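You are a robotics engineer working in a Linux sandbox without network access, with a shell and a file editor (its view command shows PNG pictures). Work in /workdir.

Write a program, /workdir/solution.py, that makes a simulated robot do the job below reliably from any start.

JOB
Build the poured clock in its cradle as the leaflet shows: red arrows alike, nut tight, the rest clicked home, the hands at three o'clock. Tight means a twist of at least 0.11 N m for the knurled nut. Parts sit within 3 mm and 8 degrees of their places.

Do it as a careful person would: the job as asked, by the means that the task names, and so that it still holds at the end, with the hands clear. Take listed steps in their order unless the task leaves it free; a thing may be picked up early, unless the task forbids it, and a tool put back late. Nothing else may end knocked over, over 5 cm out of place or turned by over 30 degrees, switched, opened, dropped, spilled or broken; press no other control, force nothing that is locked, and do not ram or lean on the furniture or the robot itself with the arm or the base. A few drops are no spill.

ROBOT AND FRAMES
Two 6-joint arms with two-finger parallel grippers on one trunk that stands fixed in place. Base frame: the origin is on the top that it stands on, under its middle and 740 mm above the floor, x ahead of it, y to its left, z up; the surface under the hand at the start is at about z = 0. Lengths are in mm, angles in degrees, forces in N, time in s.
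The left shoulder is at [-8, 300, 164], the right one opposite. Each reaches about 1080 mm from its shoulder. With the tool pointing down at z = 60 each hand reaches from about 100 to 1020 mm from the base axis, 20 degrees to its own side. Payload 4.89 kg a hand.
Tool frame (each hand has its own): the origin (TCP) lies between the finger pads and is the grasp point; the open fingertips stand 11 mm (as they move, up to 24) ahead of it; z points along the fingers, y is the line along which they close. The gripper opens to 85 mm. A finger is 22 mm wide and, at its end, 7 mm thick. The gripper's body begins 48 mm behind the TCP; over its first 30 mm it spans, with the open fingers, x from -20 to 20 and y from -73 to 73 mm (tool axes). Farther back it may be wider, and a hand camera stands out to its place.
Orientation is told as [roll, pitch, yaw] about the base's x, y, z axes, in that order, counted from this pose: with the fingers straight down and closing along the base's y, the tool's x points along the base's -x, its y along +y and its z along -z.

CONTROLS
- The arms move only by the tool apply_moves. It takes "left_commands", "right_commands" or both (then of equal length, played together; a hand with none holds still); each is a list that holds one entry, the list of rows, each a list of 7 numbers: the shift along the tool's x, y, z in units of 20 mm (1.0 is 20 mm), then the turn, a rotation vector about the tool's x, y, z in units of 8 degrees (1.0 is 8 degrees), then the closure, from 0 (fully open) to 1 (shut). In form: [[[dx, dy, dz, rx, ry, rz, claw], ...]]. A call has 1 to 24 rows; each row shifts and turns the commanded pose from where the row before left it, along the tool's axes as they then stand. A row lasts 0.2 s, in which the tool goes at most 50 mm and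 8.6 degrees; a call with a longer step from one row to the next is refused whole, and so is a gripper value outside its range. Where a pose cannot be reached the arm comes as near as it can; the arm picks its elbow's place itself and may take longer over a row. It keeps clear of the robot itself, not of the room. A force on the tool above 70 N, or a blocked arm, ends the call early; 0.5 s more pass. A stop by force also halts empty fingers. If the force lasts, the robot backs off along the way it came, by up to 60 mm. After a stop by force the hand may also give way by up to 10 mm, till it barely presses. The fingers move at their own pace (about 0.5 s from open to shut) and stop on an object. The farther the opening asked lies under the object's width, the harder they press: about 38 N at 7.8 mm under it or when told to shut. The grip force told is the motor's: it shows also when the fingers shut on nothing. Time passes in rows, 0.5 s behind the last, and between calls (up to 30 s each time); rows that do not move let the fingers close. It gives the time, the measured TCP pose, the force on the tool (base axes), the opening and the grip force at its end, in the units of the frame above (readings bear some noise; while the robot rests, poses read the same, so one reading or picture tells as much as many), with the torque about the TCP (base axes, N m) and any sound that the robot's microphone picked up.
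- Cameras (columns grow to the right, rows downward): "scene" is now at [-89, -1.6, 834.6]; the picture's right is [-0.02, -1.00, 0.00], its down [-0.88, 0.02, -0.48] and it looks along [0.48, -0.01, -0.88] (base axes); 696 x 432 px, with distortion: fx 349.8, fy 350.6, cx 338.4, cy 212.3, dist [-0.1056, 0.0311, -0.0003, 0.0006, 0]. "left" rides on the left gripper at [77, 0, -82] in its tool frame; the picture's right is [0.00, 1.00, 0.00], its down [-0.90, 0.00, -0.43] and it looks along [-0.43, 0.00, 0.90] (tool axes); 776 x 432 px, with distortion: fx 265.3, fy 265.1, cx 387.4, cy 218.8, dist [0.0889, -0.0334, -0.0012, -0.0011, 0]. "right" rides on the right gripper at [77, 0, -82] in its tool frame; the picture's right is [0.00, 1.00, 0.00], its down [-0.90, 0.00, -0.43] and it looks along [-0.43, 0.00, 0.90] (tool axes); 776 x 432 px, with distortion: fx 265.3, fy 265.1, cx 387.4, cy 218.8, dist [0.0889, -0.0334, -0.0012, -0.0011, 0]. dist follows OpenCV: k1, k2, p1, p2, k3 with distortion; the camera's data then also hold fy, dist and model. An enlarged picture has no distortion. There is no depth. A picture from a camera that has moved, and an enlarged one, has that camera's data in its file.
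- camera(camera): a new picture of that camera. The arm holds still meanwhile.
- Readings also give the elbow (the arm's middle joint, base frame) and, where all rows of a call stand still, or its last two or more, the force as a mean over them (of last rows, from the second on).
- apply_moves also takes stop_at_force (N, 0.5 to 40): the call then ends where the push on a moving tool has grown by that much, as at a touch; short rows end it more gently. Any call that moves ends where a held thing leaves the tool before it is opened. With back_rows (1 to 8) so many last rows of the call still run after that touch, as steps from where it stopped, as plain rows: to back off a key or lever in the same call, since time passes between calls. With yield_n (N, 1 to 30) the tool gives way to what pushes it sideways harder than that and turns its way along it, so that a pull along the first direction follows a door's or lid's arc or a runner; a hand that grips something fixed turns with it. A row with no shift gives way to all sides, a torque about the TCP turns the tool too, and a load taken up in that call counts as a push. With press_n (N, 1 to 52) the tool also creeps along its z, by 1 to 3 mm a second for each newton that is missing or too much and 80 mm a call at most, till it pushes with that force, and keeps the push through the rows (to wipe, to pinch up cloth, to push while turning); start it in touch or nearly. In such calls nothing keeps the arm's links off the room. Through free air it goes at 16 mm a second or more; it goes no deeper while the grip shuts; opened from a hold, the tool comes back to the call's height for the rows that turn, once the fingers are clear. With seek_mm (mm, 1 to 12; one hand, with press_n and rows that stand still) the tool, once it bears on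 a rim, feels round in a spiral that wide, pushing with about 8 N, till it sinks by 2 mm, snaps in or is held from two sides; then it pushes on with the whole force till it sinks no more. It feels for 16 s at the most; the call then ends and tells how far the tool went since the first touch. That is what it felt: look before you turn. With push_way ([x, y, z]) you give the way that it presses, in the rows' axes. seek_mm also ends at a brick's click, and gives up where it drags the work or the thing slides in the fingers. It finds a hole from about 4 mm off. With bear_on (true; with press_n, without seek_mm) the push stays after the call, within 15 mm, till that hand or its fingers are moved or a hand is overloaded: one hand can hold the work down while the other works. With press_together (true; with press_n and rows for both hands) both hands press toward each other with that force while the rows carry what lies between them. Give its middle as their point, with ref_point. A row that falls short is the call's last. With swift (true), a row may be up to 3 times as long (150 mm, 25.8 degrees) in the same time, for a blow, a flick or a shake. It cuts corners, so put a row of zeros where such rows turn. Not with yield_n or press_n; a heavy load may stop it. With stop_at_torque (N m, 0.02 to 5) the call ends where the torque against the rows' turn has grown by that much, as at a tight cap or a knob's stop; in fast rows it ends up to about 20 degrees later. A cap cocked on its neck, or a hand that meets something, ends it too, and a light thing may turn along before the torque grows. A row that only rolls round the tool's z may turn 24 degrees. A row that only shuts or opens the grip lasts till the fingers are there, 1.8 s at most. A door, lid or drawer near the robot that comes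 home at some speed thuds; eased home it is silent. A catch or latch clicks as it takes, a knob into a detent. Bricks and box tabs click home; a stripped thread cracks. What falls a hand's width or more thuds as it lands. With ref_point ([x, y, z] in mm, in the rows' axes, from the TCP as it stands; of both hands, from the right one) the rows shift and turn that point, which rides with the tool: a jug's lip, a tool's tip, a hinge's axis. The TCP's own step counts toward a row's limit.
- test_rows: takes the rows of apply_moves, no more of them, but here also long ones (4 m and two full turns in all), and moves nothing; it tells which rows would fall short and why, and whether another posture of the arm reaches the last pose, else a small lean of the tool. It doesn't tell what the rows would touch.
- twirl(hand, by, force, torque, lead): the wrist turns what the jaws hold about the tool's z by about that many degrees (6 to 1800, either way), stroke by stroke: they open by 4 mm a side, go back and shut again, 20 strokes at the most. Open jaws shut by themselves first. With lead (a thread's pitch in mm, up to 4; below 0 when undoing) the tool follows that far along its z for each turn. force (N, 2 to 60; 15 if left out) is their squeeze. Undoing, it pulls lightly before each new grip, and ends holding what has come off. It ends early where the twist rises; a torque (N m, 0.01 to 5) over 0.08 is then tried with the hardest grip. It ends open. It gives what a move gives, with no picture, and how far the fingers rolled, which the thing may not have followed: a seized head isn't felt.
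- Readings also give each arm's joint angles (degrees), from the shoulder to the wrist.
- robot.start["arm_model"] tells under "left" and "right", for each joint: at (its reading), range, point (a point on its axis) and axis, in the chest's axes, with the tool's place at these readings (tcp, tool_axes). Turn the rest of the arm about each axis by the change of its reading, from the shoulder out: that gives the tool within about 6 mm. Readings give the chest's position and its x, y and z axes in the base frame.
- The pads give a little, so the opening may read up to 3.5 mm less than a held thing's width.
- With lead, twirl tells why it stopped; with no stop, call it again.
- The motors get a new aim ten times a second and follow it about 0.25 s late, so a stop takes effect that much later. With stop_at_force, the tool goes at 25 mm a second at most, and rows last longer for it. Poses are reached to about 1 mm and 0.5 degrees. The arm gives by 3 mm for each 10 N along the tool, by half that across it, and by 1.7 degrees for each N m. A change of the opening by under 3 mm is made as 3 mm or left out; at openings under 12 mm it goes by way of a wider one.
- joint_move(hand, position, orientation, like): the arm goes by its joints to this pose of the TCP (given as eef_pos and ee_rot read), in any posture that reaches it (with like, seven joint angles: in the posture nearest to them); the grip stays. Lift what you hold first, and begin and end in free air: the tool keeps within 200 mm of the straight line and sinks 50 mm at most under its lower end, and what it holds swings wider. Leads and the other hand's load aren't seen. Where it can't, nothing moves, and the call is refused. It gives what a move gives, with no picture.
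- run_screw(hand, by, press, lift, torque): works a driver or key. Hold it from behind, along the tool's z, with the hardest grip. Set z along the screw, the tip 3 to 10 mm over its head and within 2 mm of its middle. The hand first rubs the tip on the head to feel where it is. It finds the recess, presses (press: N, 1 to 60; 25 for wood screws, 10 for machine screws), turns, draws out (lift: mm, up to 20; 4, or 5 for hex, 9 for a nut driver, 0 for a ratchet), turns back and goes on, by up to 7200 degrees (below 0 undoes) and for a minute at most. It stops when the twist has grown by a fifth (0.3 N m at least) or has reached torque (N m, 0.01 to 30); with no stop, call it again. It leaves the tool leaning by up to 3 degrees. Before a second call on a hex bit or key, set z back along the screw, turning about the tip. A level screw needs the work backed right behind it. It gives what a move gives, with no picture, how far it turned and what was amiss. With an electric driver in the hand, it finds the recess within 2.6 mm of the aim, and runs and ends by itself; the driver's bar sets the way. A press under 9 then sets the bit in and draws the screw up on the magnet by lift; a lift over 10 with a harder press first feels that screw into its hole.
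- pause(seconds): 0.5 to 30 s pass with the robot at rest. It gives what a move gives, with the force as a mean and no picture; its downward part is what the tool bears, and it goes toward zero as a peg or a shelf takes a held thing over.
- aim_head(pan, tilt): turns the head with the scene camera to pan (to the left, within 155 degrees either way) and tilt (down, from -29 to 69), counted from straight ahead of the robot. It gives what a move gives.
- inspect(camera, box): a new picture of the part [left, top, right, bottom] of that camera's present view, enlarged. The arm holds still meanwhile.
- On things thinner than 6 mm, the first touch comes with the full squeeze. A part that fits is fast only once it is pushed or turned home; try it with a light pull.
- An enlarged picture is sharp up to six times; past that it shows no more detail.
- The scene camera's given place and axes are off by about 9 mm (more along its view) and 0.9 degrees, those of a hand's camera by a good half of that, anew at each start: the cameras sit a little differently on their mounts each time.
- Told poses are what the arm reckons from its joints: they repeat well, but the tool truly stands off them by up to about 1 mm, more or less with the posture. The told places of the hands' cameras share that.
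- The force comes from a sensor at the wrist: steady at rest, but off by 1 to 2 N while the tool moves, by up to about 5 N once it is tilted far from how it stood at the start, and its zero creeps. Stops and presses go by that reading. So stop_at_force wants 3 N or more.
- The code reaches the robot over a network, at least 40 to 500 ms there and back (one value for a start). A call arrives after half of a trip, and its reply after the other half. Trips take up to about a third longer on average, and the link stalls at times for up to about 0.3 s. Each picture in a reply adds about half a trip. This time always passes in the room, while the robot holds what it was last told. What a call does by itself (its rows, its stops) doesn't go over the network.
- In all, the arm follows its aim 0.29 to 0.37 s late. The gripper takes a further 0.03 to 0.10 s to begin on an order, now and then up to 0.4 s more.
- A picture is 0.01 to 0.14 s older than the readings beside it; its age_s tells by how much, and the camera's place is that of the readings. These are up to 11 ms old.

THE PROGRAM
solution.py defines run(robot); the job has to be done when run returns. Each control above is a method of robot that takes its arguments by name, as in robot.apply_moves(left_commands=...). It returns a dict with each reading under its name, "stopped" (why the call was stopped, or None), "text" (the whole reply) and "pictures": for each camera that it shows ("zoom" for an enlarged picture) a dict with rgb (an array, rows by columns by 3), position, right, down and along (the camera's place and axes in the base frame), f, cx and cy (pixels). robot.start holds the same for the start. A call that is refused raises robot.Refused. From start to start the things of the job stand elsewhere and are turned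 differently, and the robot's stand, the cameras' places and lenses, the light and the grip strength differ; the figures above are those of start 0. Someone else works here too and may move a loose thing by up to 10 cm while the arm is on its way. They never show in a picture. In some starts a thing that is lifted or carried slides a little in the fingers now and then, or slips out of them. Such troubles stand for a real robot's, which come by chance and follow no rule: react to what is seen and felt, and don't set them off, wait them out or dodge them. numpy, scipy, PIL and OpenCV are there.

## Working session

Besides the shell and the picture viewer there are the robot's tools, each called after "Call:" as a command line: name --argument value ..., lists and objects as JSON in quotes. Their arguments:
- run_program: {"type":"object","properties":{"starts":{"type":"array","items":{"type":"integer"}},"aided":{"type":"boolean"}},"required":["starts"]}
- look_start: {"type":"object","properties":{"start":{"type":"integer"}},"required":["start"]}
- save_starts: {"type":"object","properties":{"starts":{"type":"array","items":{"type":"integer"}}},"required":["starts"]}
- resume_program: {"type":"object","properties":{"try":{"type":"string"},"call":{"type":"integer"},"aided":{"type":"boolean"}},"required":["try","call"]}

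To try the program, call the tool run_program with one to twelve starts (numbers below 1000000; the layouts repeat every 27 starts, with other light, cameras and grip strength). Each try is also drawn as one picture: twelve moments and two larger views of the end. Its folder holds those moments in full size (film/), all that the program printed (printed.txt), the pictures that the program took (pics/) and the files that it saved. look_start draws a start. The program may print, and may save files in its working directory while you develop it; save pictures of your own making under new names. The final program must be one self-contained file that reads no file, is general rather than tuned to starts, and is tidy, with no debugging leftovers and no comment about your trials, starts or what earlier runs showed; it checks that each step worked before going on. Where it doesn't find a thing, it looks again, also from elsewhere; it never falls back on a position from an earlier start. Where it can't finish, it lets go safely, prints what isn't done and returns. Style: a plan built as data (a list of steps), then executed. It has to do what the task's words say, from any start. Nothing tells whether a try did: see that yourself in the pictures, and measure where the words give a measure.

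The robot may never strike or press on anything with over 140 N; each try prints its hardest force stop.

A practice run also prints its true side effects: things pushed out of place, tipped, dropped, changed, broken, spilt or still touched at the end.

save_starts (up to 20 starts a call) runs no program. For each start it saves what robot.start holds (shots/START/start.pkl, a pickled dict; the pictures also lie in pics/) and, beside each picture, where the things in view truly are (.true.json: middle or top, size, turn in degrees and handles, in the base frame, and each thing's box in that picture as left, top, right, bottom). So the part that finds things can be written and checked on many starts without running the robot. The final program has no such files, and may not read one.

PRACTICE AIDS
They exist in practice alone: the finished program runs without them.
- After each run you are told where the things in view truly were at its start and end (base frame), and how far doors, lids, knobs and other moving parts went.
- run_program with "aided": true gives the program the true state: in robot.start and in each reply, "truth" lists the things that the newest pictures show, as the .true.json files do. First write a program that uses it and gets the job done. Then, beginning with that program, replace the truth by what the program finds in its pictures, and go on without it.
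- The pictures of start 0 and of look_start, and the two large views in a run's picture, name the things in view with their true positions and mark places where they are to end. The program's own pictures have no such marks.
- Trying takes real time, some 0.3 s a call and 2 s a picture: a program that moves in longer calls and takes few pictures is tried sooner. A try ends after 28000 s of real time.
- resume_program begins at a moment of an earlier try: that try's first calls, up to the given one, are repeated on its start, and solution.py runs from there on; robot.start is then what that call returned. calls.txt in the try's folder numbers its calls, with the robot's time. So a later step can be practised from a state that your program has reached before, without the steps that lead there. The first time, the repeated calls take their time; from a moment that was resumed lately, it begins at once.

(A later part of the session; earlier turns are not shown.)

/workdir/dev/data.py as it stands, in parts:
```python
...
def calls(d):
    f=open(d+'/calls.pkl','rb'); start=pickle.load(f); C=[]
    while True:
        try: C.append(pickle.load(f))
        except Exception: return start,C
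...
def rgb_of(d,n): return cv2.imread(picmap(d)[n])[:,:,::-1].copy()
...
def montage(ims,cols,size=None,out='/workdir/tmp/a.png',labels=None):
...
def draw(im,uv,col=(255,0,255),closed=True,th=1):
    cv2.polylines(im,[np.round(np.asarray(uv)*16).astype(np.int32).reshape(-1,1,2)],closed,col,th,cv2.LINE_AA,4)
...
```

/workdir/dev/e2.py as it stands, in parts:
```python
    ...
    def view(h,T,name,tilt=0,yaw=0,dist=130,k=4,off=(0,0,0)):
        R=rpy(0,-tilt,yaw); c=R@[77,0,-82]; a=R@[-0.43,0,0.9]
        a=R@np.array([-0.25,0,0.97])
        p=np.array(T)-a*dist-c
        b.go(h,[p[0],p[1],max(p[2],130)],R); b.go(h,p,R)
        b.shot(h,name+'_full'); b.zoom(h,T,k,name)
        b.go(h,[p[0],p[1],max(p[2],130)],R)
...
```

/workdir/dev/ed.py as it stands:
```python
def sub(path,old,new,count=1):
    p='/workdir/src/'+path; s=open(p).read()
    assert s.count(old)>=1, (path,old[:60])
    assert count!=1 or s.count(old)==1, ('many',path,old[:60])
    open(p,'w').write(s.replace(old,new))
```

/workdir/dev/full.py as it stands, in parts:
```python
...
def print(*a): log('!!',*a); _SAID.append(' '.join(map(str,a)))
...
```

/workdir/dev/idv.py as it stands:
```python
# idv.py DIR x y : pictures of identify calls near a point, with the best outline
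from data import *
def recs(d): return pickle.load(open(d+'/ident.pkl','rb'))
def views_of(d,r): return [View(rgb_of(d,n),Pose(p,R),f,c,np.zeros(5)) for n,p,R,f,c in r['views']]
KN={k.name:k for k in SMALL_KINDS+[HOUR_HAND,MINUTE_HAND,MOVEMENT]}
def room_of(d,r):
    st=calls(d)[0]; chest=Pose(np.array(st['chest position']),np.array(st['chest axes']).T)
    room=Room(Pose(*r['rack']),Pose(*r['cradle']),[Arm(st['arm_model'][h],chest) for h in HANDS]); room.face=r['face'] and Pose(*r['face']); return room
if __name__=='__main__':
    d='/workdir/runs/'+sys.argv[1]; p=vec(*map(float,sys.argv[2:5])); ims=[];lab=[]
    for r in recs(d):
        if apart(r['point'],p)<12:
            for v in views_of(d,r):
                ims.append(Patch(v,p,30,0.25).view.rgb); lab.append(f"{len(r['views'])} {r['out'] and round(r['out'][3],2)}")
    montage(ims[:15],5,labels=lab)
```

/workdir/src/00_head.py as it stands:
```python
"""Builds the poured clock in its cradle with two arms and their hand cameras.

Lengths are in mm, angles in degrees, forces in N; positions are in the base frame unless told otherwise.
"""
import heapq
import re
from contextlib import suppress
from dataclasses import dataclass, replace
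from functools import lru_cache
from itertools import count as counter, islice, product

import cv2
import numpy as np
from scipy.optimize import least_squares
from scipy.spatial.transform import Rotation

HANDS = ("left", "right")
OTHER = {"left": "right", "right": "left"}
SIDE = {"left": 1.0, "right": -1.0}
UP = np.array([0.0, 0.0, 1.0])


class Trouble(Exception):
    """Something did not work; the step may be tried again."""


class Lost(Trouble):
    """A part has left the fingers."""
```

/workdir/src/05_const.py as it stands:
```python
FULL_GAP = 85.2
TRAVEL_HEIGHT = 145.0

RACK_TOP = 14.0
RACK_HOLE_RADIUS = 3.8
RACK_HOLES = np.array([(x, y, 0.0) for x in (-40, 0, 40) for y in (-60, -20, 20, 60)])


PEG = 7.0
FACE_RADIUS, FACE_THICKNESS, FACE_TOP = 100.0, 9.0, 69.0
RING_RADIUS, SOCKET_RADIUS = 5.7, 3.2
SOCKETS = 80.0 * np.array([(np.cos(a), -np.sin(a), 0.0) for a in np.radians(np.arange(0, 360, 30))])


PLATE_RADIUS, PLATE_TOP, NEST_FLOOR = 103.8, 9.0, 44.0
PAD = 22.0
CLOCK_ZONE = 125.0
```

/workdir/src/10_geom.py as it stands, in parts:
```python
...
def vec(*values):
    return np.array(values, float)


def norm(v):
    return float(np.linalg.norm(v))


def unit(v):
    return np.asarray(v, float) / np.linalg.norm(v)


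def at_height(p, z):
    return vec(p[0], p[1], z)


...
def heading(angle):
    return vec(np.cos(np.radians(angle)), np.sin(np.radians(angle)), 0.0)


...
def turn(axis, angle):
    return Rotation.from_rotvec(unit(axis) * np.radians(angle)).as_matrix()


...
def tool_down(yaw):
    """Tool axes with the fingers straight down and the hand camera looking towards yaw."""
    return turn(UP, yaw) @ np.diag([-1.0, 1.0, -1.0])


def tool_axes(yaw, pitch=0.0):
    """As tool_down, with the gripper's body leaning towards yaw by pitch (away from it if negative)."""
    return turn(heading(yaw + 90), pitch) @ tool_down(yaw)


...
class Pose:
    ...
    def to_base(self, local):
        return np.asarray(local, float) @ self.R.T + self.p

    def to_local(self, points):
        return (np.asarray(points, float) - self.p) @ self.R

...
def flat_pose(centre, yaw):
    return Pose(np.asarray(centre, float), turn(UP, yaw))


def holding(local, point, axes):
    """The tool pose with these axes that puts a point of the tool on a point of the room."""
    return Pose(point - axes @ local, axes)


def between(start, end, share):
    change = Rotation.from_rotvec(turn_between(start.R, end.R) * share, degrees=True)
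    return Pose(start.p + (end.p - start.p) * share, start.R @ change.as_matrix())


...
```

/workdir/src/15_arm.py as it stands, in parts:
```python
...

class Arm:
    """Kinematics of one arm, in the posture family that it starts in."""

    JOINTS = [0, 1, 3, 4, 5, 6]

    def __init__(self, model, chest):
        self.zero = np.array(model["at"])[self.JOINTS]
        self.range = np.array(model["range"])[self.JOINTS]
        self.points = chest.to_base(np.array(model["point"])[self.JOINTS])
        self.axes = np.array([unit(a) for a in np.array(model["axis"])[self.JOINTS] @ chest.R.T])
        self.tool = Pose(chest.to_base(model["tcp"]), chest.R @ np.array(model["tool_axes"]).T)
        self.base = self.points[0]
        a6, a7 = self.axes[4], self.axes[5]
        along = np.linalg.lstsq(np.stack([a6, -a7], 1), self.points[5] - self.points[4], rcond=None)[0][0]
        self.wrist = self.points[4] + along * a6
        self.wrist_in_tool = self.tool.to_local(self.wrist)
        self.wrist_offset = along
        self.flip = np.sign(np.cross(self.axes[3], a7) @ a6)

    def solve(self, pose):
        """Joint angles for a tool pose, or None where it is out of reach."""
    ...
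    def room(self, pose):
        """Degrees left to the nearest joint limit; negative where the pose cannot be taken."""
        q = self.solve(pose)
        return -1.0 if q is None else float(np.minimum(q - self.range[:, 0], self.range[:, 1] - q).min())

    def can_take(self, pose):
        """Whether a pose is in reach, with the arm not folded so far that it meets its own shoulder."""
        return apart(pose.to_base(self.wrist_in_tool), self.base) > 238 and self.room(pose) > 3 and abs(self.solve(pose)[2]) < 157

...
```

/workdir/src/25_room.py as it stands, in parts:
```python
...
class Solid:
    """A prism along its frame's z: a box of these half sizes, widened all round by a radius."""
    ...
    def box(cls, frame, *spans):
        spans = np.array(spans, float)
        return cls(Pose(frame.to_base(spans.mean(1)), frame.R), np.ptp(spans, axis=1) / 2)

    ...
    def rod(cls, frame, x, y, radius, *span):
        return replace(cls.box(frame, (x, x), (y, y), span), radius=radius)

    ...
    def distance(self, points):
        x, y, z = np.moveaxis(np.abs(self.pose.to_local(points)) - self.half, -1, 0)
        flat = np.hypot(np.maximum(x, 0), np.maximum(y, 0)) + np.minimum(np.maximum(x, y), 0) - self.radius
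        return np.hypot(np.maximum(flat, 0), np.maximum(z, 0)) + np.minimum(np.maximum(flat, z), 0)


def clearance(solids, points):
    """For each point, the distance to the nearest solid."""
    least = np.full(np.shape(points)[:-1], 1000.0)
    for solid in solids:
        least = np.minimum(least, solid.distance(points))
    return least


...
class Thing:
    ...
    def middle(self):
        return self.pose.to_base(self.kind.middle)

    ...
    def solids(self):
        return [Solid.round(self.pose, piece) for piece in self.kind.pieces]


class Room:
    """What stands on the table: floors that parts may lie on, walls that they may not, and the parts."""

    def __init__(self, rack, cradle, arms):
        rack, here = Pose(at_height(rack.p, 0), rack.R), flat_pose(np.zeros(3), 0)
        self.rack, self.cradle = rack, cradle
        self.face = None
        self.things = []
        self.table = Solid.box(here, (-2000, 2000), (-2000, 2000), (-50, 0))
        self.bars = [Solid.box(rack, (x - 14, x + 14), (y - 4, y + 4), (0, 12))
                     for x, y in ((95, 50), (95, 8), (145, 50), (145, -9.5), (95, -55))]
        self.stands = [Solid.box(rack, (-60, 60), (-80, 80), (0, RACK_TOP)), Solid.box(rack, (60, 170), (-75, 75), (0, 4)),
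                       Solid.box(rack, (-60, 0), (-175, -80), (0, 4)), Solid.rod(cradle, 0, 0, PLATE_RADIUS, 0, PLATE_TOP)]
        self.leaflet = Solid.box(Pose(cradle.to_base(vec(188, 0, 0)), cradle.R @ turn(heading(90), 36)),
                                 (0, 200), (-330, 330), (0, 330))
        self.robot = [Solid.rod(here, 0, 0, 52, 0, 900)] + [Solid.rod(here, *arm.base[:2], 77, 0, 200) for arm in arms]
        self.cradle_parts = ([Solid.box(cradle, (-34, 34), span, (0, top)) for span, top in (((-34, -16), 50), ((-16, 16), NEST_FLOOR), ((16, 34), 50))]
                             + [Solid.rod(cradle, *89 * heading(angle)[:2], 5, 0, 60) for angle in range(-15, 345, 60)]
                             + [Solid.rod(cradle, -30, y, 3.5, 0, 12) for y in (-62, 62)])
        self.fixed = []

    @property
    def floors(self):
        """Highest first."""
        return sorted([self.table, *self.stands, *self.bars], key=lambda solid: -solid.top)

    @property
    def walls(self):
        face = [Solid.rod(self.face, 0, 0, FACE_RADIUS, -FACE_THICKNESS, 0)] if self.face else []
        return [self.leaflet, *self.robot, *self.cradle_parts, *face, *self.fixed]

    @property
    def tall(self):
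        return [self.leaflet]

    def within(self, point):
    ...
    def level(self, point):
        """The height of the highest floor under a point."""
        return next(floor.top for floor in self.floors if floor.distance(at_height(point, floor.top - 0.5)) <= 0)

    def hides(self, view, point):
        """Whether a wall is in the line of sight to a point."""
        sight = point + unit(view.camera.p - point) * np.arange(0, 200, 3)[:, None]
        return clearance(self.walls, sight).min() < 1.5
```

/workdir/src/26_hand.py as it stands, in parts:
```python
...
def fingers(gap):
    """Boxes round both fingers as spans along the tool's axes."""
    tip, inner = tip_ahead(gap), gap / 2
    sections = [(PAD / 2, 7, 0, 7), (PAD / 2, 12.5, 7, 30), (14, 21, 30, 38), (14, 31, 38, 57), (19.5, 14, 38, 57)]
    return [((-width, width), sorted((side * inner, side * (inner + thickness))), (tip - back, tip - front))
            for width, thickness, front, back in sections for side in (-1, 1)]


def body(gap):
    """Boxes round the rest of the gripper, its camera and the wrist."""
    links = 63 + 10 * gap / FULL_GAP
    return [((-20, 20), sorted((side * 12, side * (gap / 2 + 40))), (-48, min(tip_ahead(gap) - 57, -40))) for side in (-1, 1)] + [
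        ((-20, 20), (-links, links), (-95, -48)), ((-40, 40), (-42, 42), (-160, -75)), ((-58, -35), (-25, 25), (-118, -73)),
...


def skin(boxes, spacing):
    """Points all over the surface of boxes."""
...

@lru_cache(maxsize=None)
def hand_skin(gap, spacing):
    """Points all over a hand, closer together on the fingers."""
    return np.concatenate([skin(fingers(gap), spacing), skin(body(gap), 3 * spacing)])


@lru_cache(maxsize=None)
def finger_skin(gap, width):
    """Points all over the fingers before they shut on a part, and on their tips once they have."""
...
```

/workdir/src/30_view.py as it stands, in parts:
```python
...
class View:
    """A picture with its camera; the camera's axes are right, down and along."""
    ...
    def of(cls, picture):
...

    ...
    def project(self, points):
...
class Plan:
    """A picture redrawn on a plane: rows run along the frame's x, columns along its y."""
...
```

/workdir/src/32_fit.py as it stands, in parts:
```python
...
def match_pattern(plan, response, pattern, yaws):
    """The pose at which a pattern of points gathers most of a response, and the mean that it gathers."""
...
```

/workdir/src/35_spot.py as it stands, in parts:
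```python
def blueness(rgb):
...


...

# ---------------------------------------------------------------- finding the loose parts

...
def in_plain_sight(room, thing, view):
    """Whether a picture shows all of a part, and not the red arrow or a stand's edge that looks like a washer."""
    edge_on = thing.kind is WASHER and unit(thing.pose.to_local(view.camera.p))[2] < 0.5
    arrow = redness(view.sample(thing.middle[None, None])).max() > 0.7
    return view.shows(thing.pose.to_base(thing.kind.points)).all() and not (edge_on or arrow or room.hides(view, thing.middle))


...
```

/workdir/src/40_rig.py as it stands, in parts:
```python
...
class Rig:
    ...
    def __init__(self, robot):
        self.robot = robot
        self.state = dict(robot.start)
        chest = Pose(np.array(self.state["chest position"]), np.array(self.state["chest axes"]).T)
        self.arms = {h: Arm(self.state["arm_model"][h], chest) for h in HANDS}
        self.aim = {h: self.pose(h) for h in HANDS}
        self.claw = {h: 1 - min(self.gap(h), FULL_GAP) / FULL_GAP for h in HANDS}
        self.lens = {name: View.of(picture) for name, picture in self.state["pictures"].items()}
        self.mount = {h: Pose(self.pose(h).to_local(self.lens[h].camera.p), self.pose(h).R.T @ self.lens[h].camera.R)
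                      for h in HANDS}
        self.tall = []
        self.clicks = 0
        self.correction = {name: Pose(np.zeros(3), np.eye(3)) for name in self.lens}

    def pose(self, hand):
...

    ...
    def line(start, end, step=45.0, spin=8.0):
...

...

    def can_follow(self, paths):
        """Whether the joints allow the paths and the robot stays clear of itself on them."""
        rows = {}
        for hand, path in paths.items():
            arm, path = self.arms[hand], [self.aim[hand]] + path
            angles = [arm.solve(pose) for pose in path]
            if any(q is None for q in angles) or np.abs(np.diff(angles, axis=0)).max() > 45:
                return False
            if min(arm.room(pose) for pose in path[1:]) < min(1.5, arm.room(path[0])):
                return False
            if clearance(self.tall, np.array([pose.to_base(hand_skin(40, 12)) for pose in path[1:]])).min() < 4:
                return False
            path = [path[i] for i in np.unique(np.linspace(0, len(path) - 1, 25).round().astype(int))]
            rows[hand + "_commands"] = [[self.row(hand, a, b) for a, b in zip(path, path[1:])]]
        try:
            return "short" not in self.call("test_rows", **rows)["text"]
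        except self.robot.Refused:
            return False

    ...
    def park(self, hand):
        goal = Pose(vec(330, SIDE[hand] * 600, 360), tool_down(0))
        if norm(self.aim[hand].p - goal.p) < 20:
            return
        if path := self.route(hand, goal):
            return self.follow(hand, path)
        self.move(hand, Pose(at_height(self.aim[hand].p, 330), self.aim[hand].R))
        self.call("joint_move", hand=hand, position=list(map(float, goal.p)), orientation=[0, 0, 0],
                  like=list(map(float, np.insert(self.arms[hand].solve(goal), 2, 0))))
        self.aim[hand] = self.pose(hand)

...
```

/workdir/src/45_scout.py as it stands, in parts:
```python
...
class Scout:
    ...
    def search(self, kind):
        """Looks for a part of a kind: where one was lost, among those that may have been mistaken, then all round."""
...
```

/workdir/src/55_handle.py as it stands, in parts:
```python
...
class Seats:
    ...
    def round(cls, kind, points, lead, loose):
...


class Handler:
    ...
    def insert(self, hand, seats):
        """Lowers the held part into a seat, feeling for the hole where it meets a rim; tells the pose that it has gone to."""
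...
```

View /workdir/tmp/a.png

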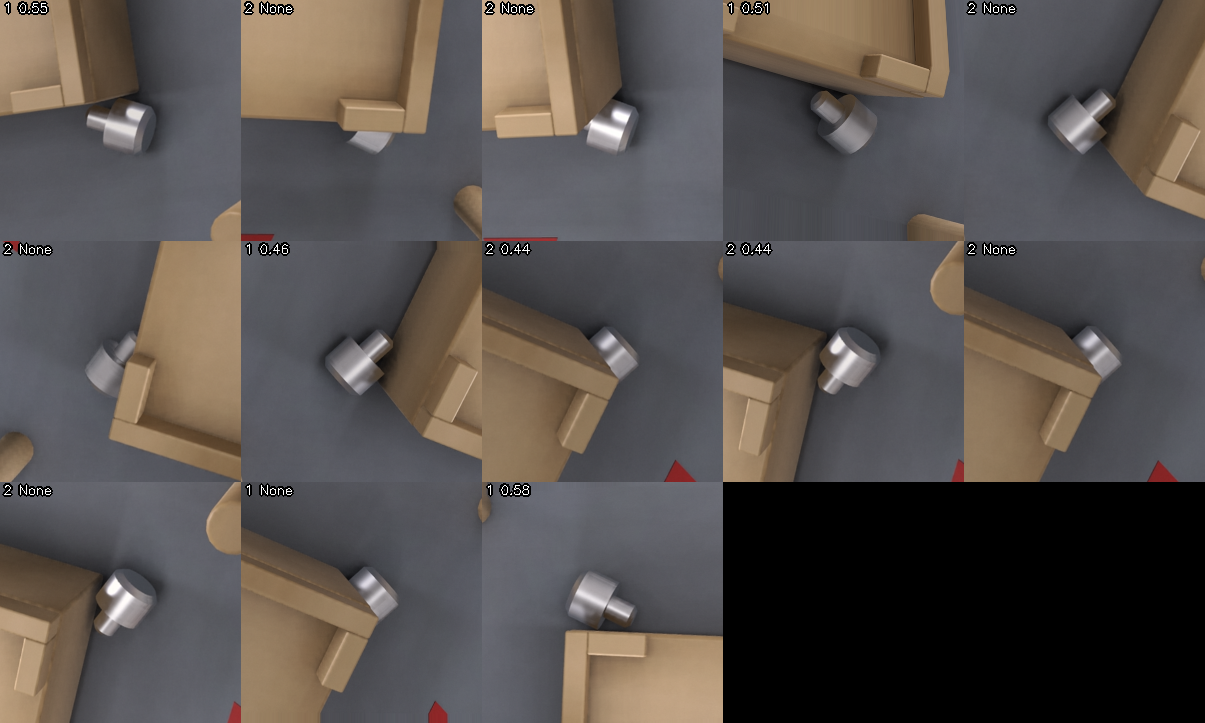

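```bash
cd /workdir; python3 - <<'E'
import sys; sys.path.insert(0,'dev')
from ed import sub
s=open('src/15_arm.py').read()
a=s.index('    def can_take(self, pose):')
s=s[:a]+'''    def model_links(self):
        """Balls that fill the links, as rows of the link's number, the middle and the radius."""
        base, shoulder, elbow, forearm_end, wrist, flange = self.points
        out, on, down = unit(shoulder - base), unit(self.wrist - wrist), unit(flange - self.wrist)
        rods = [(1, base - 100 * UP, base + 20 * UP, 60), (2, shoulder - 100 * out, shoulder + 20 * out, 60),
                (2, shoulder, elbow + 131 * out, 50), (3, elbow + 20 * out, elbow + 140 * out, 55), (3, elbow, forearm_end, 38),
                (4, forearm_end - 20 * out, forearm_end + 120 * out, 40), (5, wrist - 10 * on, self.wrist, 40),
                (5, self.wrist - 20 * down, flange, 40)]
        return np.array([(link, *point, radius) for link, a, b, radius in rods
                         for point in np.linspace(a, b, int(norm(b - a) / 20) + 2)])

    def balls(self, pose):
        """The arm with its tool at a pose, as middles and radii of balls."""
        points, change = self.links[:, 1:4].copy(), self.solve(pose) - self.zero
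        for i in (4, 3, 2, 1, 0):
            moved = self.links[:, 0] > i
            points[moved] = (points[moved] - self.points[i]) @ turn(self.axes[i], change[i]).T + self.points[i]
        return points, self.links[:, 4]

    def own_clearance(self, pose):
        """How far the wrist and the hand stay from the links nearer to the shoulder."""
        (points, radii), link = self.balls(pose), self.links[:, 0]
        return min(gap_between(points[link <= 2], radii[link <= 2], points[link >= 4], radii[link >= 4]),
                   gap_between(points[link <= 3], radii[link <= 3], pose.to_base(hand_outline()), 0))

    def can_take(self, pose):
        """Whether a pose is in reach, with the arm not folded so far that it meets itself."""
        return self.room(pose) > 3 and self.own_clearance(pose) > SELF_MARGIN


'''
s=s.replace('''        self.flip = np.sign(np.cross(self.axes[3], a7) @ a6)
''','''        self.flip = np.sign(np.cross(self.axes[3], a7) @ a6)
        self.links = self.model_links()
''')
s=s.replace('''class Arm:''','''SELF_MARGIN = 20.0


def gap_between(points, radii, others, other_radii):
    """The least distance between two sets of balls."""
    return float((cdist(points, others) - np.reshape(radii, (-1, 1)) - other_radii).min())


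class Arm:''')
open('src/15_arm.py','w').write(s)
sub('00_head.py','from scipy.spatial.transform','from scipy.spatial.distance import cdist\nfrom scipy.spatial.transform')
sub('26_hand.py','''@lru_cache(maxsize=None)
def finger_skin''','''@lru_cache(maxsize=None)
def hand_outline():
    """A few points on the open hand, without the wrist."""
    return skin(fingers(FULL_GAP / 2)[:2] + body(FULL_GAP)[:-1], 30)


@lru_cache(maxsize=None)
def finger_skin''')
E
cat > dev/self_test.py <<'E'
from data import *
import collections
R=collections.defaultdict(list); seen=set()
for d in sorted(glob.glob('/workdir/runs/027_start*'))+['/workdir/runs/026_start0']:
    st,C=calls(d); chest=Pose(np.array(st['chest position']),np.array(st['chest axes']).T); arms={h:Arm(st['arm_model'][h],chest) for h in HANDS}; state=st
    P=lambda h: Pose(np.array(state[h+'_eef_pos'],float),Rotation.from_euler('xyz',state[h+'_ee_rot'],degrees=True).as_matrix()@tool_down(0))
    k=0
    for n,name,kw,o in C:
        if not isinstance(o,dict): continue
        if 'time_s' in o: state=o
        if name!='test_rows' or len(kw)!=1: continue
        h=list(kw)[0].split('_')[0]; m=re.search(r'short: row (\d+).*?\(row \d+: ([^;]*); short by ([0-9.]*)',o['text'])
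        k+=1
        if m and 'other' in m[2] and k%12: continue
        if not m and k%2: continue
        p=P(h); path=[p]
        for r in kw[h+'_commands'][0]:
            p=Pose(p.to_base(20*np.array(r[:3])),p.R@Rotation.from_rotvec(8*np.array(r[3:6]),degrees=True).as_matrix()); path.append(p)
        a=arms[h]; other=arms[OTHER[h]].balls(P(OTHER[h]))
        def cl(p):
            if a.solve(p) is None: return (99,99,99)
            b=a.balls(p); hp=p.to_base(hand_outline()); pts=np.r_[b[0],hp]; rad=np.r_[b[1],np.zeros(len(hp))]
            return a.own_clearance(p),gap_between(pts,rad,*other),float((np.hypot(pts[:,0],pts[:,1])-rad).min())
        if not m: R['ok'].append(np.min([cl(p) for p in path[-5:]],0))
        else:
            i=int(m[1]); 
            if i>0 and float(m[3])<norm(path[i].p-path[i-1].p)+1 and norm(path[i].p-path[i-1].p)>5:
                R[m[2]].append(cl(between(path[i],path[i-1],float(m[3])/norm(path[i].p-path[i-1].p))))
for k,v in R.items():
    v=np.array(v); print(k,len(v)); 
    for j,nm in enumerate(('own','other','trunk')): print('  ',nm,np.percentile(v[:,j],[0,1,5,25,50,75,95,100]).round())
E
python3 dev/self_test.py
```

```text
ok 780
   own [ 20.  32.  52.  91.  93.  95. 106. 144.]
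   other [  7.  57. 147. 220. 244. 298. 349. 385.]
   trunk [ 51.  56.  74.  95. 135. 206. 216. 229.]
the arm would meet the other arm 1659
   own [ 45.  83.  92.  95.  99. 105. 113. 114.]
   other [-18. -15.  -4.  39.  50.  56.  58.  64.]
   trunk [ -8.  31.  34.  58.  66.  95. 138. 162.]
the arm would meet the robot's body 785
   own [ 6.  7.  8.  8.  9. 26. 83. 96.]
   other [169. 188. 212. 250. 253. 257. 344. 385.]
   trunk [ -1.  21.  50. 119. 123. 128. 151. 217.]
```

```bash
cd /workdir; cat >> dev/self_test.py <<'E'
v=np.array(R["the arm would meet the robot's body"]); print(np.unique(v[v[:,0]>12][:,[0,2]].round(),axis=0).tolist())
v=np.array(R["ok"]); print(np.sort(v[:,1])[:14].round(), np.sort(v[:,2])[:14].round())
E
python3 dev/self_test.py | tail -2; python3 - <<'E'
import sys; sys.path.insert(0,'/workdir/dev')
from data import *
d='/workdir/runs/026_start0'; st,C=calls(d); chest=Pose(np.array(st['chest position']),np.array(st['chest axes']).T); a=Arm(st['arm_model']['right'],chest)
print(a.own_clearance(Pose(vec(113.4,-185.7,37.9),tool_down(0))),a.own_clearance(Pose(vec(56.2,-172.7,31.2),tool_down(83))))
import time; t=time.time()
for i in range(100): a.can_take(Pose(vec(113.4,-185.7,37.9),tool_down(0)))
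print((time.time()-t)*10,'ms',len(a.links),len(hand_outline()))
for r in (130,150,170,190,210,230,250):
    print(r,[(p,round(a.own_clearance(q)) if a.room(q)>3 else None) for p in (0,12,24,36,48,60) for q in [holding(20*UP,vec(60+r,-420,6),tool_axes(0,p))]],[(p,round(a.own_clearance(q)) if a.room(q)>3 else None) for p in (24,36,48,60) for q in [holding(20*UP,vec(60+r,-420,6),tool_axes(180,-p))]])
E
```

```text
[[19.0, 193.0], [19.0, 206.0], [19.0, 207.0], [20.0, 207.0], [20.0, 213.0], [20.0, 217.0], [21.0, 209.0], [21.0, 211.0], [21.0, 213.0], [21.0, 215.0], [22.0, 207.0], [22.0, 208.0], [24.0, 207.0], [25.0, 127.0], [25.0, 206.0], [25.0, 207.0], [26.0, 119.0], [26.0, 122.0], [26.0, 124.0], [26.0, 126.0], [26.0, 129.0], [26.0, 130.0], [26.0, 203.0], [26.0, 205.0], [26.0, 207.0], [26.0, 209.0], [27.0, 120.0], [27.0, 125.0], [27.0, 203.0], [27.0, 212.0], [27.0, 213.0], [28.0, 196.0], [29.0, 207.0], [29.0, 212.0], [30.0, 208.0], [37.0, 132.0], [37.0, 135.0], [38.0, 112.0], [38.0, 114.0], [38.0, 120.0], [38.0, 129.0], [38.0, 135.0], [38.0, 138.0], [39.0, 120.0], [39.0, 121.0], [39.0, 132.0], [39.0, 151.0], [43.0, 99.0], [45.0, 95.0], [45.0, 98.0], [45.0, 101.0], [45.0, 102.0], [46.0, 97.0], [46.0, 104.0], [47.0, 92.0], [47.0, 96.0], [47.0, 97.0], [47.0, 98.0], [47.0, 100.0], [48.0, 101.0], [48.0, 102.0], [49.0, 98.0], [49.0, 99.0], [49.0, 101.0], [50.0, 96.0], [50.0, 97.0], [50.0, 98.0], [50.0, 99.0], [51.0, 98.0], [51.0, 99.0], [51.0, 101.0], [51.0, 102.0], [52.0, 95.0], [52.0, 99.0], [52.0, 101.0], [52.0, 104.0], [53.0, 97.0], [53.0, 99.0], [53.0, 100.0], [53.0, 101.0], [54.0, 97.0], [54.0, 98.0], [54.0, 101.0], [55.0, 92.0], [55.0, 94.0], [55.0, 96.0], [55.0, 98.0], [55.0, 99.0], [55.0, 102.0], [56.0, 94.0], [56.0, 96.0], [56.0, 97.0], [56.0, 98.0], [56.0, 99.0], [56.0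, 101.0], [56.0, 102.0], [57.0, 98.0], [57.0, 99.0], [57.0, 100.0], [57.0, 102.0], [63.0, 34.0], [71.0, 80.0], [71.0, 104.0], [71.0, 107.0], [71.0, 108.0], [72.0, 101.0], [72.0, 107.0], [72.0, 108.0], [79.0, 52.0], [80.0, 49.0], [80.0, 50.0], [80.0, 51.0], [80.0, 52.0], [83.0, 13.0], [83.0, 23.0], [83.0, 24.0], [83.0, 25.0], [83.0, 26.0], [84.0, 22.0], [84.0, 25.0], [86.0, 0.0], [86.0, 1.0], [87.0, -1.0], [87.0, 0.0], [87.0, 1.0], [87.0, 5.0], [87.0, 91.0], [88.0, 95.0], [88.0, 100.0], [89.0, 96.0], [90.0, 13.0], [92.0, 28.0], [92.0, 31.0], [93.0, 50.0], [94.0, 31.0], [94.0, 33.0], [94.0, 37.0], [95.0, 29.0], [95.0, 30.0], [95.0, 31.0], [95.0, 63.0], [96.0, 29.0]]
[ 7. 31. 37. 39. 40. 40. 51. 56. 58. 59. 60. 61. 74. 75.] [51. 52. 52. 54. 54. 54. 55. 56. 56. 56. 56. 56. 57. 60.]
38.588715380945814 40.38392131719016
0.7465457916259766 ms 89 222
130 [(0, None), (12, None), (24, -1), (36, 25), (48, 54), (60, 69)] [(24, 33), (36, 60), (48, 72), (60, 69)]
150 [(0, None), (12, None), (24, 18), (36, 44), (48, 71), (60, 70)] [(24, 53), (36, 77), (48, 73), (60, 70)]
170 [(0, None), (12, 7), (24, 36), (36, 64), (48, 73), (60, 71)] [(24, 73), (36, 78), (48, 74), (60, 71)]
190 [(0, None), (12, 28), (24, 56), (36, 75), (48, 75), (60, 72)] [(24, 84), (36, 78), (48, 75), (60, 72)]
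210 [(0, None), (12, 49), (24, 76), (36, 77), (48, 76), (60, 73)] [(24, 84), (36, 79), (48, 76), (60, 73)]
230 [(0, None), (12, 69), (24, 81), (36, 79), (48, 76), (60, 74)] [(24, 84), (36, 80), (48, 76), (60, 74)]
250 [(0, 40), (12, 86), (24, 82), (36, 80), (48, 77), (60, 75)] [(24, 85), (36, 80), (48, 77), (60, 75)]
```

```bash
cd /workdir; cat dev/map.py; cat > tmp/t.py <<'E'
import sys; sys.path.insert(0,'/workdir/dev')
from idv import *
ims=[];lab=[]
for s in (28,30,31,34,40,45,48,52):
    d=f'/workdir/runs/027_start{s}'; room=room_of(d,recs(d)[0]); C=calls(d)[1]
    best=[]
    for n,name,kw,o in C[:140]:
        if name=='inspect' and kw['camera']!='scene' and kw['box'][2]-kw['box'][0]>500:
            p=dict(o['pictures']['zoom']); p['rgb']=np.zeros((2,2,3)); v=View.of(p)
            if v.camera.p[2]>290 and v.camera.p[0]>room.cradle.p[0]-40: p['rgb']=rgb_of(d,n); best.append(View.of(p))
    fr=Pose(room.cradle.to_base(vec(200,-150,0)),room.cradle.R@turn(UP,180)); out=None
    for v in best:
        pl=Plan(v,fr,(70,560),1.0); dist=np.linalg.norm(pl.points-v.camera.p,axis=-1)+1e4*~pl.seen
        if out is None: out,dd=pl.rgb,dist
        else: out=np.where((dist<dd)[...,None],pl.rgb,out); dd=np.minimum(dd,dist)
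    out=out.astype(np.uint8).copy()
    for y in range(-700,401,100): c=int(560-(y+150)); cv2.line(out,(c,130),(c,140),(255,0,255)); cv2.putText(out,str(y),(c+2,138),0,.35,(255,0,255))
    cv2.line(out,(0,80),(20,80),(255,0,255)); ims.append(out); lab.append(f'{s} {room.cradle.p.round()}')
montage(ims,1,labels=lab)
E
python3 tmp/t.py
```

```text
# top view of a room round a point
def top_view(room,c,half=60,px=300,extra=()):
    im=np.full((px,px,3),235,np.uint8); k=px/2/half
    uv=lambda P:np.stack([px/2-(P[:,1]-c[1])*k,px/2-(P[:,0]-c[0])*k],1).astype(np.int32)
    for s in sorted(room.obstacles(),key=lambda s:s.top):
        if s is room.table or s is room.leaflet: continue
        col=int(np.clip(220-s.top*2.5,40,220))
        cv2.fillConvexPoly(im,cv2.convexHull(uv(s.corners)),(col,col,col)) if s.top<65 else cv2.polylines(im,[cv2.convexHull(uv(s.corners))],True,(0,0,255))
    for t in room.things:
        for p in t.kind.pieces: cv2.fillConvexPoly(im,cv2.convexHull(uv(t.pose.to_base(p))),(230,160,0) if t.kind.colour=='gold' else (0,150,200))
    for P in extra: cv2.polylines(im,[cv2.convexHull(uv(P))],True,(255,0,0))
    return im
```

View /workdir/tmp/a.png

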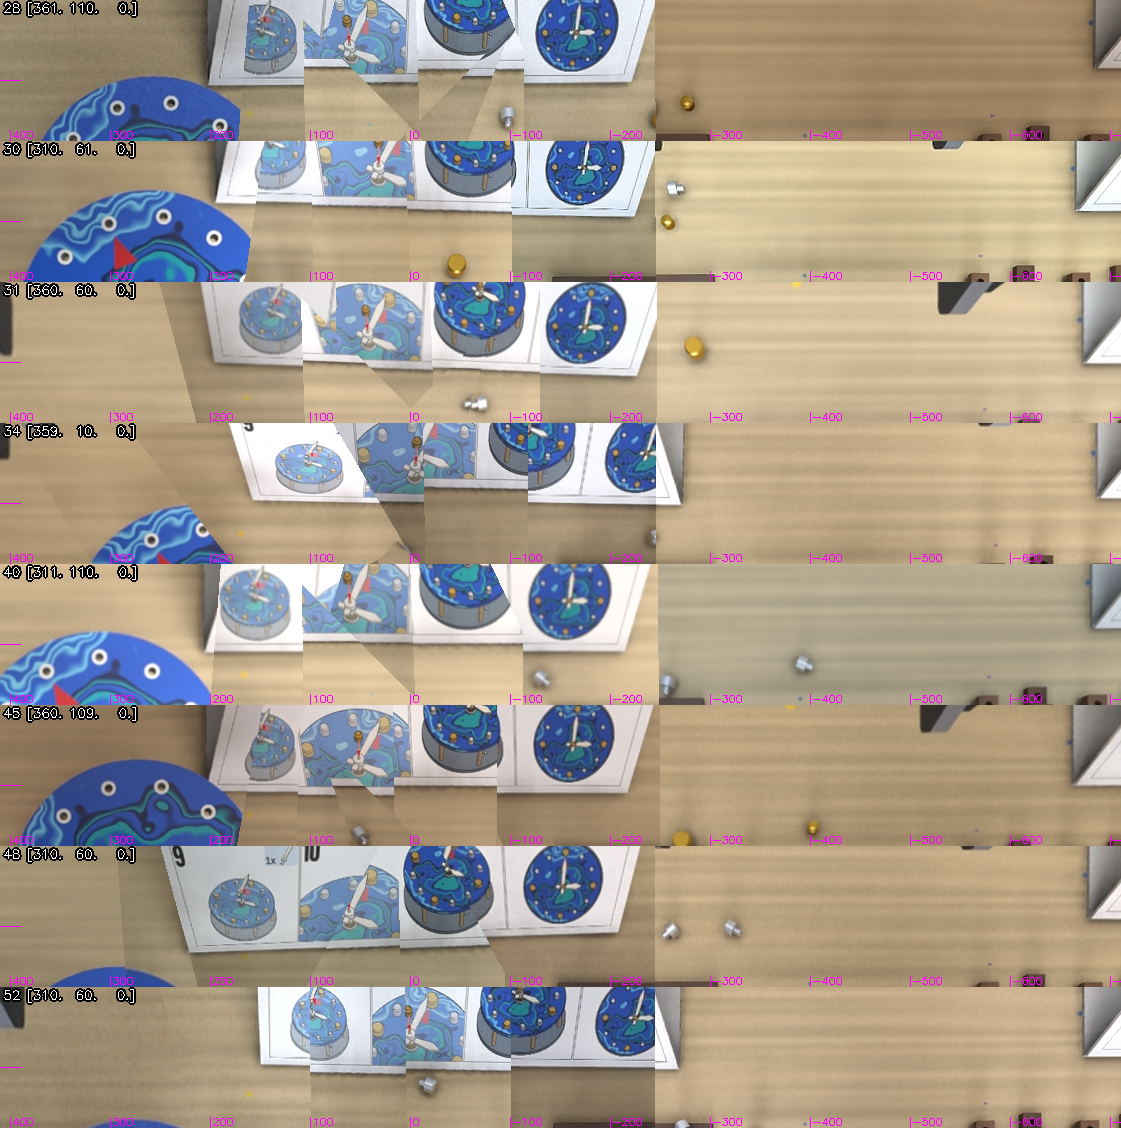

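```bash
cd /workdir
python3 - <<'E'
import sys; sys.path.insert(0,'dev')
from ed import sub
# --- arm
sub('15_arm.py','''SELF_MARGIN = 20.0


''','')
sub('15_arm.py','''    def own_clearance(self, pose):
        """How far the wrist and the hand stay from the links nearer to the shoulder."""
        (points, radii), link = self.balls(pose), self.links[:, 0]
        return min(gap_between(points[link <= 2], radii[link <= 2], points[link >= 4], radii[link >= 4]),
                   gap_between(points[link <= 3], radii[link <= 3], pose.to_base(hand_outline()), 0))

    def can_take(self, pose):
        """Whether a pose is in reach, with the arm not folded so far that it meets itself."""
        return self.room(pose) > 3 and self.own_clearance(pose) > SELF_MARGIN
''','''    def leeway(self, pose):
        """How much farther than the robot demands the wrist and the hand stay from the links nearer to the shoulder."""
        (points, radii), link = self.balls(pose), self.links[:, 0]
        return min(gap_between(points[link <= 2], radii[link <= 2], points[link >= 4], radii[link >= 4]) - 46,
                   gap_between(points[link <= 3], radii[link <= 3], pose.to_base(hand_outline()), 0) - 20)

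    def can_take(self, pose):
        """Whether a pose is in reach, with the arm not folded so far that it meets itself."""
        return self.room(pose) > 3 and self.leeway(pose) > 0
''')
# --- rig
sub('40_rig.py','''        self.tall = []
''','''        self.parked = {h: Pose(vec(330, SIDE[h] * 600, 360), tool_down(0)) for h in HANDS}
        self.tall = []
''')
sub('40_rig.py','''        goal = Pose(vec(330, SIDE[hand] * 600, 360), tool_down(0))
''','''        goal = self.parked[hand]
''')
sub('40_rig.py','''    def can_follow(self, paths):''','''    def reaches(self, hand, pose, solids):
        """Whether an arm can take a pose with its links clear of the other, parked arm and of some solids."""
        arm, other = self.arms[hand], OTHER[hand]
        if not arm.can_take(pose):
            return False
        points, radii = arm.balls(pose)
        outer = arm.links[:, 0] > 2
        whole = np.r_[points, pose.to_base(hand_outline())], np.r_[radii, np.zeros(len(hand_outline()))]
        return ((clearance(solids, points[outer]) - radii[outer]).min() > 12
                and gap_between(*whole, *self.arms[other].balls(self.parked[other])) > 58)

    def can_follow(self, paths):''')
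# --- room
s=open('src/25_room.py').read()
a=s.index('        self.leaflet = Solid.box'); b=s.index('        self.robot = [')
s=s[:a]+'''        self.leaflet = leaflet_at(flat_pose(cradle.to_base(vec(160, 0, 0)), cradle.yaw), 330)
        self.other_leaflet = leaflet_at(flat_pose(cradle.to_base(vec(180, -900, 0)), cradle.yaw), 255)
'''+s[b:]
open('src/25_room.py','w').write(s)
sub('25_room.py','''class Room:''','''def leaflet_at(foot, half_width):
    """The space that a leaflet takes up as it leans back from the middle of its foot."""
    return Solid.box(Pose(foot.p, foot.R @ turn(heading(90), 36)), (-4, 200), (-half_width, half_width), (0, 330))


class Room:''')
sub('25_room.py','''        self.fixed = []

    @property
    def floors(self):
        """Highest first."""
        return sorted([self.table, *self.stands, *self.bars], key=lambda solid: -solid.top)

    @property
    def walls(self):
        face = [Solid.rod(self.face, 0, 0, FACE_RADIUS, -FACE_THICKNESS, 0)] if self.face else []
        return [self.leaflet, *self.robot, *self.cradle_parts, *face, *self.fixed]

    @property
    def tall(self):
        return [self.leaflet]
''','''        self.drying_block = []
        self.fitted = []

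    @property
    def disc(self):
        return [Solid.rod(self.face, 0, 0, FACE_RADIUS, -FACE_THICKNESS, 0)] if self.face else []

    @property
    def floors(self):
        """Highest first."""
        return sorted([self.table, *self.stands, *self.bars, *self.disc], key=lambda solid: -solid.top)

    @property
    def walls(self):
        fitted = [solid for thing in self.fitted for solid in thing.solids]
        return [*self.tall, *self.robot, *self.cradle_parts, *self.drying_block, *self.disc, *fitted]

    @property
    def tall(self):
        return [self.leaflet, self.other_leaflet]

    def still_loose(self, kinds):
        """Those of some kinds of which not all parts are in the clock yet."""
        return [kind for kind in kinds if sum(thing.kind is kind for thing in self.fitted) < kind.count]
''')
sub('25_room.py','''        """The height of the highest floor under a point."""
        return next(floor.top for floor in self.floors if floor.distance(at_height(point, floor.top - 0.5)) <= 0)

    def hides(self, view, point):
        """Whether a wall is in the line of sight to a point."""
        sight = point + unit(view.camera.p - point) * np.arange(0, 200, 3)[:, None]
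        return clearance(self.walls, sight).min() < 1.5
''','''        """The height of the highest floor under a point, or just over it."""
        return next(floor.top for floor in self.floors
                    if floor.top < point[2] + 20 and floor.distance(at_height(point, floor.top - 0.5)) <= 0)

    def hidden(self, eye, points):
        """The share of some points that walls hide from an eye."""
        sights = points[:, None] + (eye - points)[:, None] * np.linspace(0.02, 0.8, 40)[:, None]
        walls = [wall for wall in self.walls if wall.distance(points[0]) < 200]
        return float(np.mean(clearance(walls, sights).min(1) < 0.5))
''')
# --- finding
sub('35_spot.py','''# ---------------------------------------------------------------- finding the loose parts''','''def leaflet_in(view, around):
    """The middle of the leaflet's foot, where the table's yellow ends along a line, or None."""
    plan = Plan(view, around, (70, 320), 2.0)
    tone = cv2.GaussianBlur(blueness(plan.rgb), (0, 0), 1)
    step = np.clip((np.roll(tone, -2, 0) - np.roll(tone, 2, 0)) / 0.2, 0, 1) * plan.seen
    step[:2] = step[-2:] = 0
    ahead = np.maximum.accumulate(np.roll(tone, 4, 0) - np.median(tone[:10]) > 0.15, 0) & (np.arange(len(tone)) > 4)[:, None]
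    foot, score = match_pattern(plan, np.float32(step * ~np.roll(ahead, 0, 0)), np.outer(np.linspace(-1, 1, 85), heading(90)) * LEAFLET_HALF, range(-8, 9))
    return foot if score > 0.6 else None


# ---------------------------------------------------------------- finding the loose parts''')
sub('05_const.py','CLOCK_ZONE = 125.0','CLOCK_ZONE = 125.0\nLEAFLET_HALF = 210.0')
sub('35_spot.py','''(edge_on or arrow or room.hides(view, thing.middle))''','''(edge_on or arrow or room.hidden(view.camera.p, thing.middle[None]))''')
E
cat > tmp/t.py <<'E'
import sys; sys.path.insert(0,'/workdir/dev')
from idv import *
def leaflet_in(view, around):
    plan = Plan(view, around, (70, 320), 2.0)
    tone = cv2.GaussianBlur(blueness(plan.rgb), (0, 0), 1)
    paper = np.clip((tone - np.median(tone[:10][plan.seen[:10]])) / 0.2, 0, 1) * plan.seen
    step = np.zeros_like(paper)
    step[8:-2] = paper[10:] - (paper[6:-4] + paper[:-10]) / 2
    foot, score = match_pattern(plan, step, np.outer(np.linspace(-LEAFLET_HALF, LEAFLET_HALF, 85), heading(90)), range(-8, 9))
    return foot,score,step
ims=[];lab=[]
for s in (28,30,31,34,40,45,48,52):
    d=f'/workdir/runs/027_start{s}'; room=room_of(d,recs(d)[0]); C=calls(d)[1]
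    best=[]
    for n,name,kw,o in C[:140]:
        if name=='inspect' and kw['camera']!='scene' and kw['box'][2]-kw['box'][0]>500:
            p=dict(o['pictures']['zoom']); p['rgb']=np.zeros((2,2,3)); v=View.of(p)
            if v.camera.p[2]>290 and v.camera.p[0]>room.cradle.p[0]-40: p['rgb']=rgb_of(d,n); best.append(View.of(p))
    v=min(best,key=lambda v:abs(v.camera.p[1]-room.cradle.p[1]+40))
    f,sc,st=leaflet_in(v,flat_pose(room.cradle.to_base(vec(190,-25,0)),0))
    im=v.rgb.copy(); draw(im,v.project(f.to_base([vec(0,-210,0),vec(0,210,0),vec(30,210,41),vec(30,-210,41)])))
    ims.append(im); lab.append(f'{s} {room.cradle.to_local(f.p).round()} {f.yaw:.0f} {sc:.2f}')
montage(ims,3,(420,234),labels=lab)
E
python3 tmp/t.py
```

```text
(no output)
```

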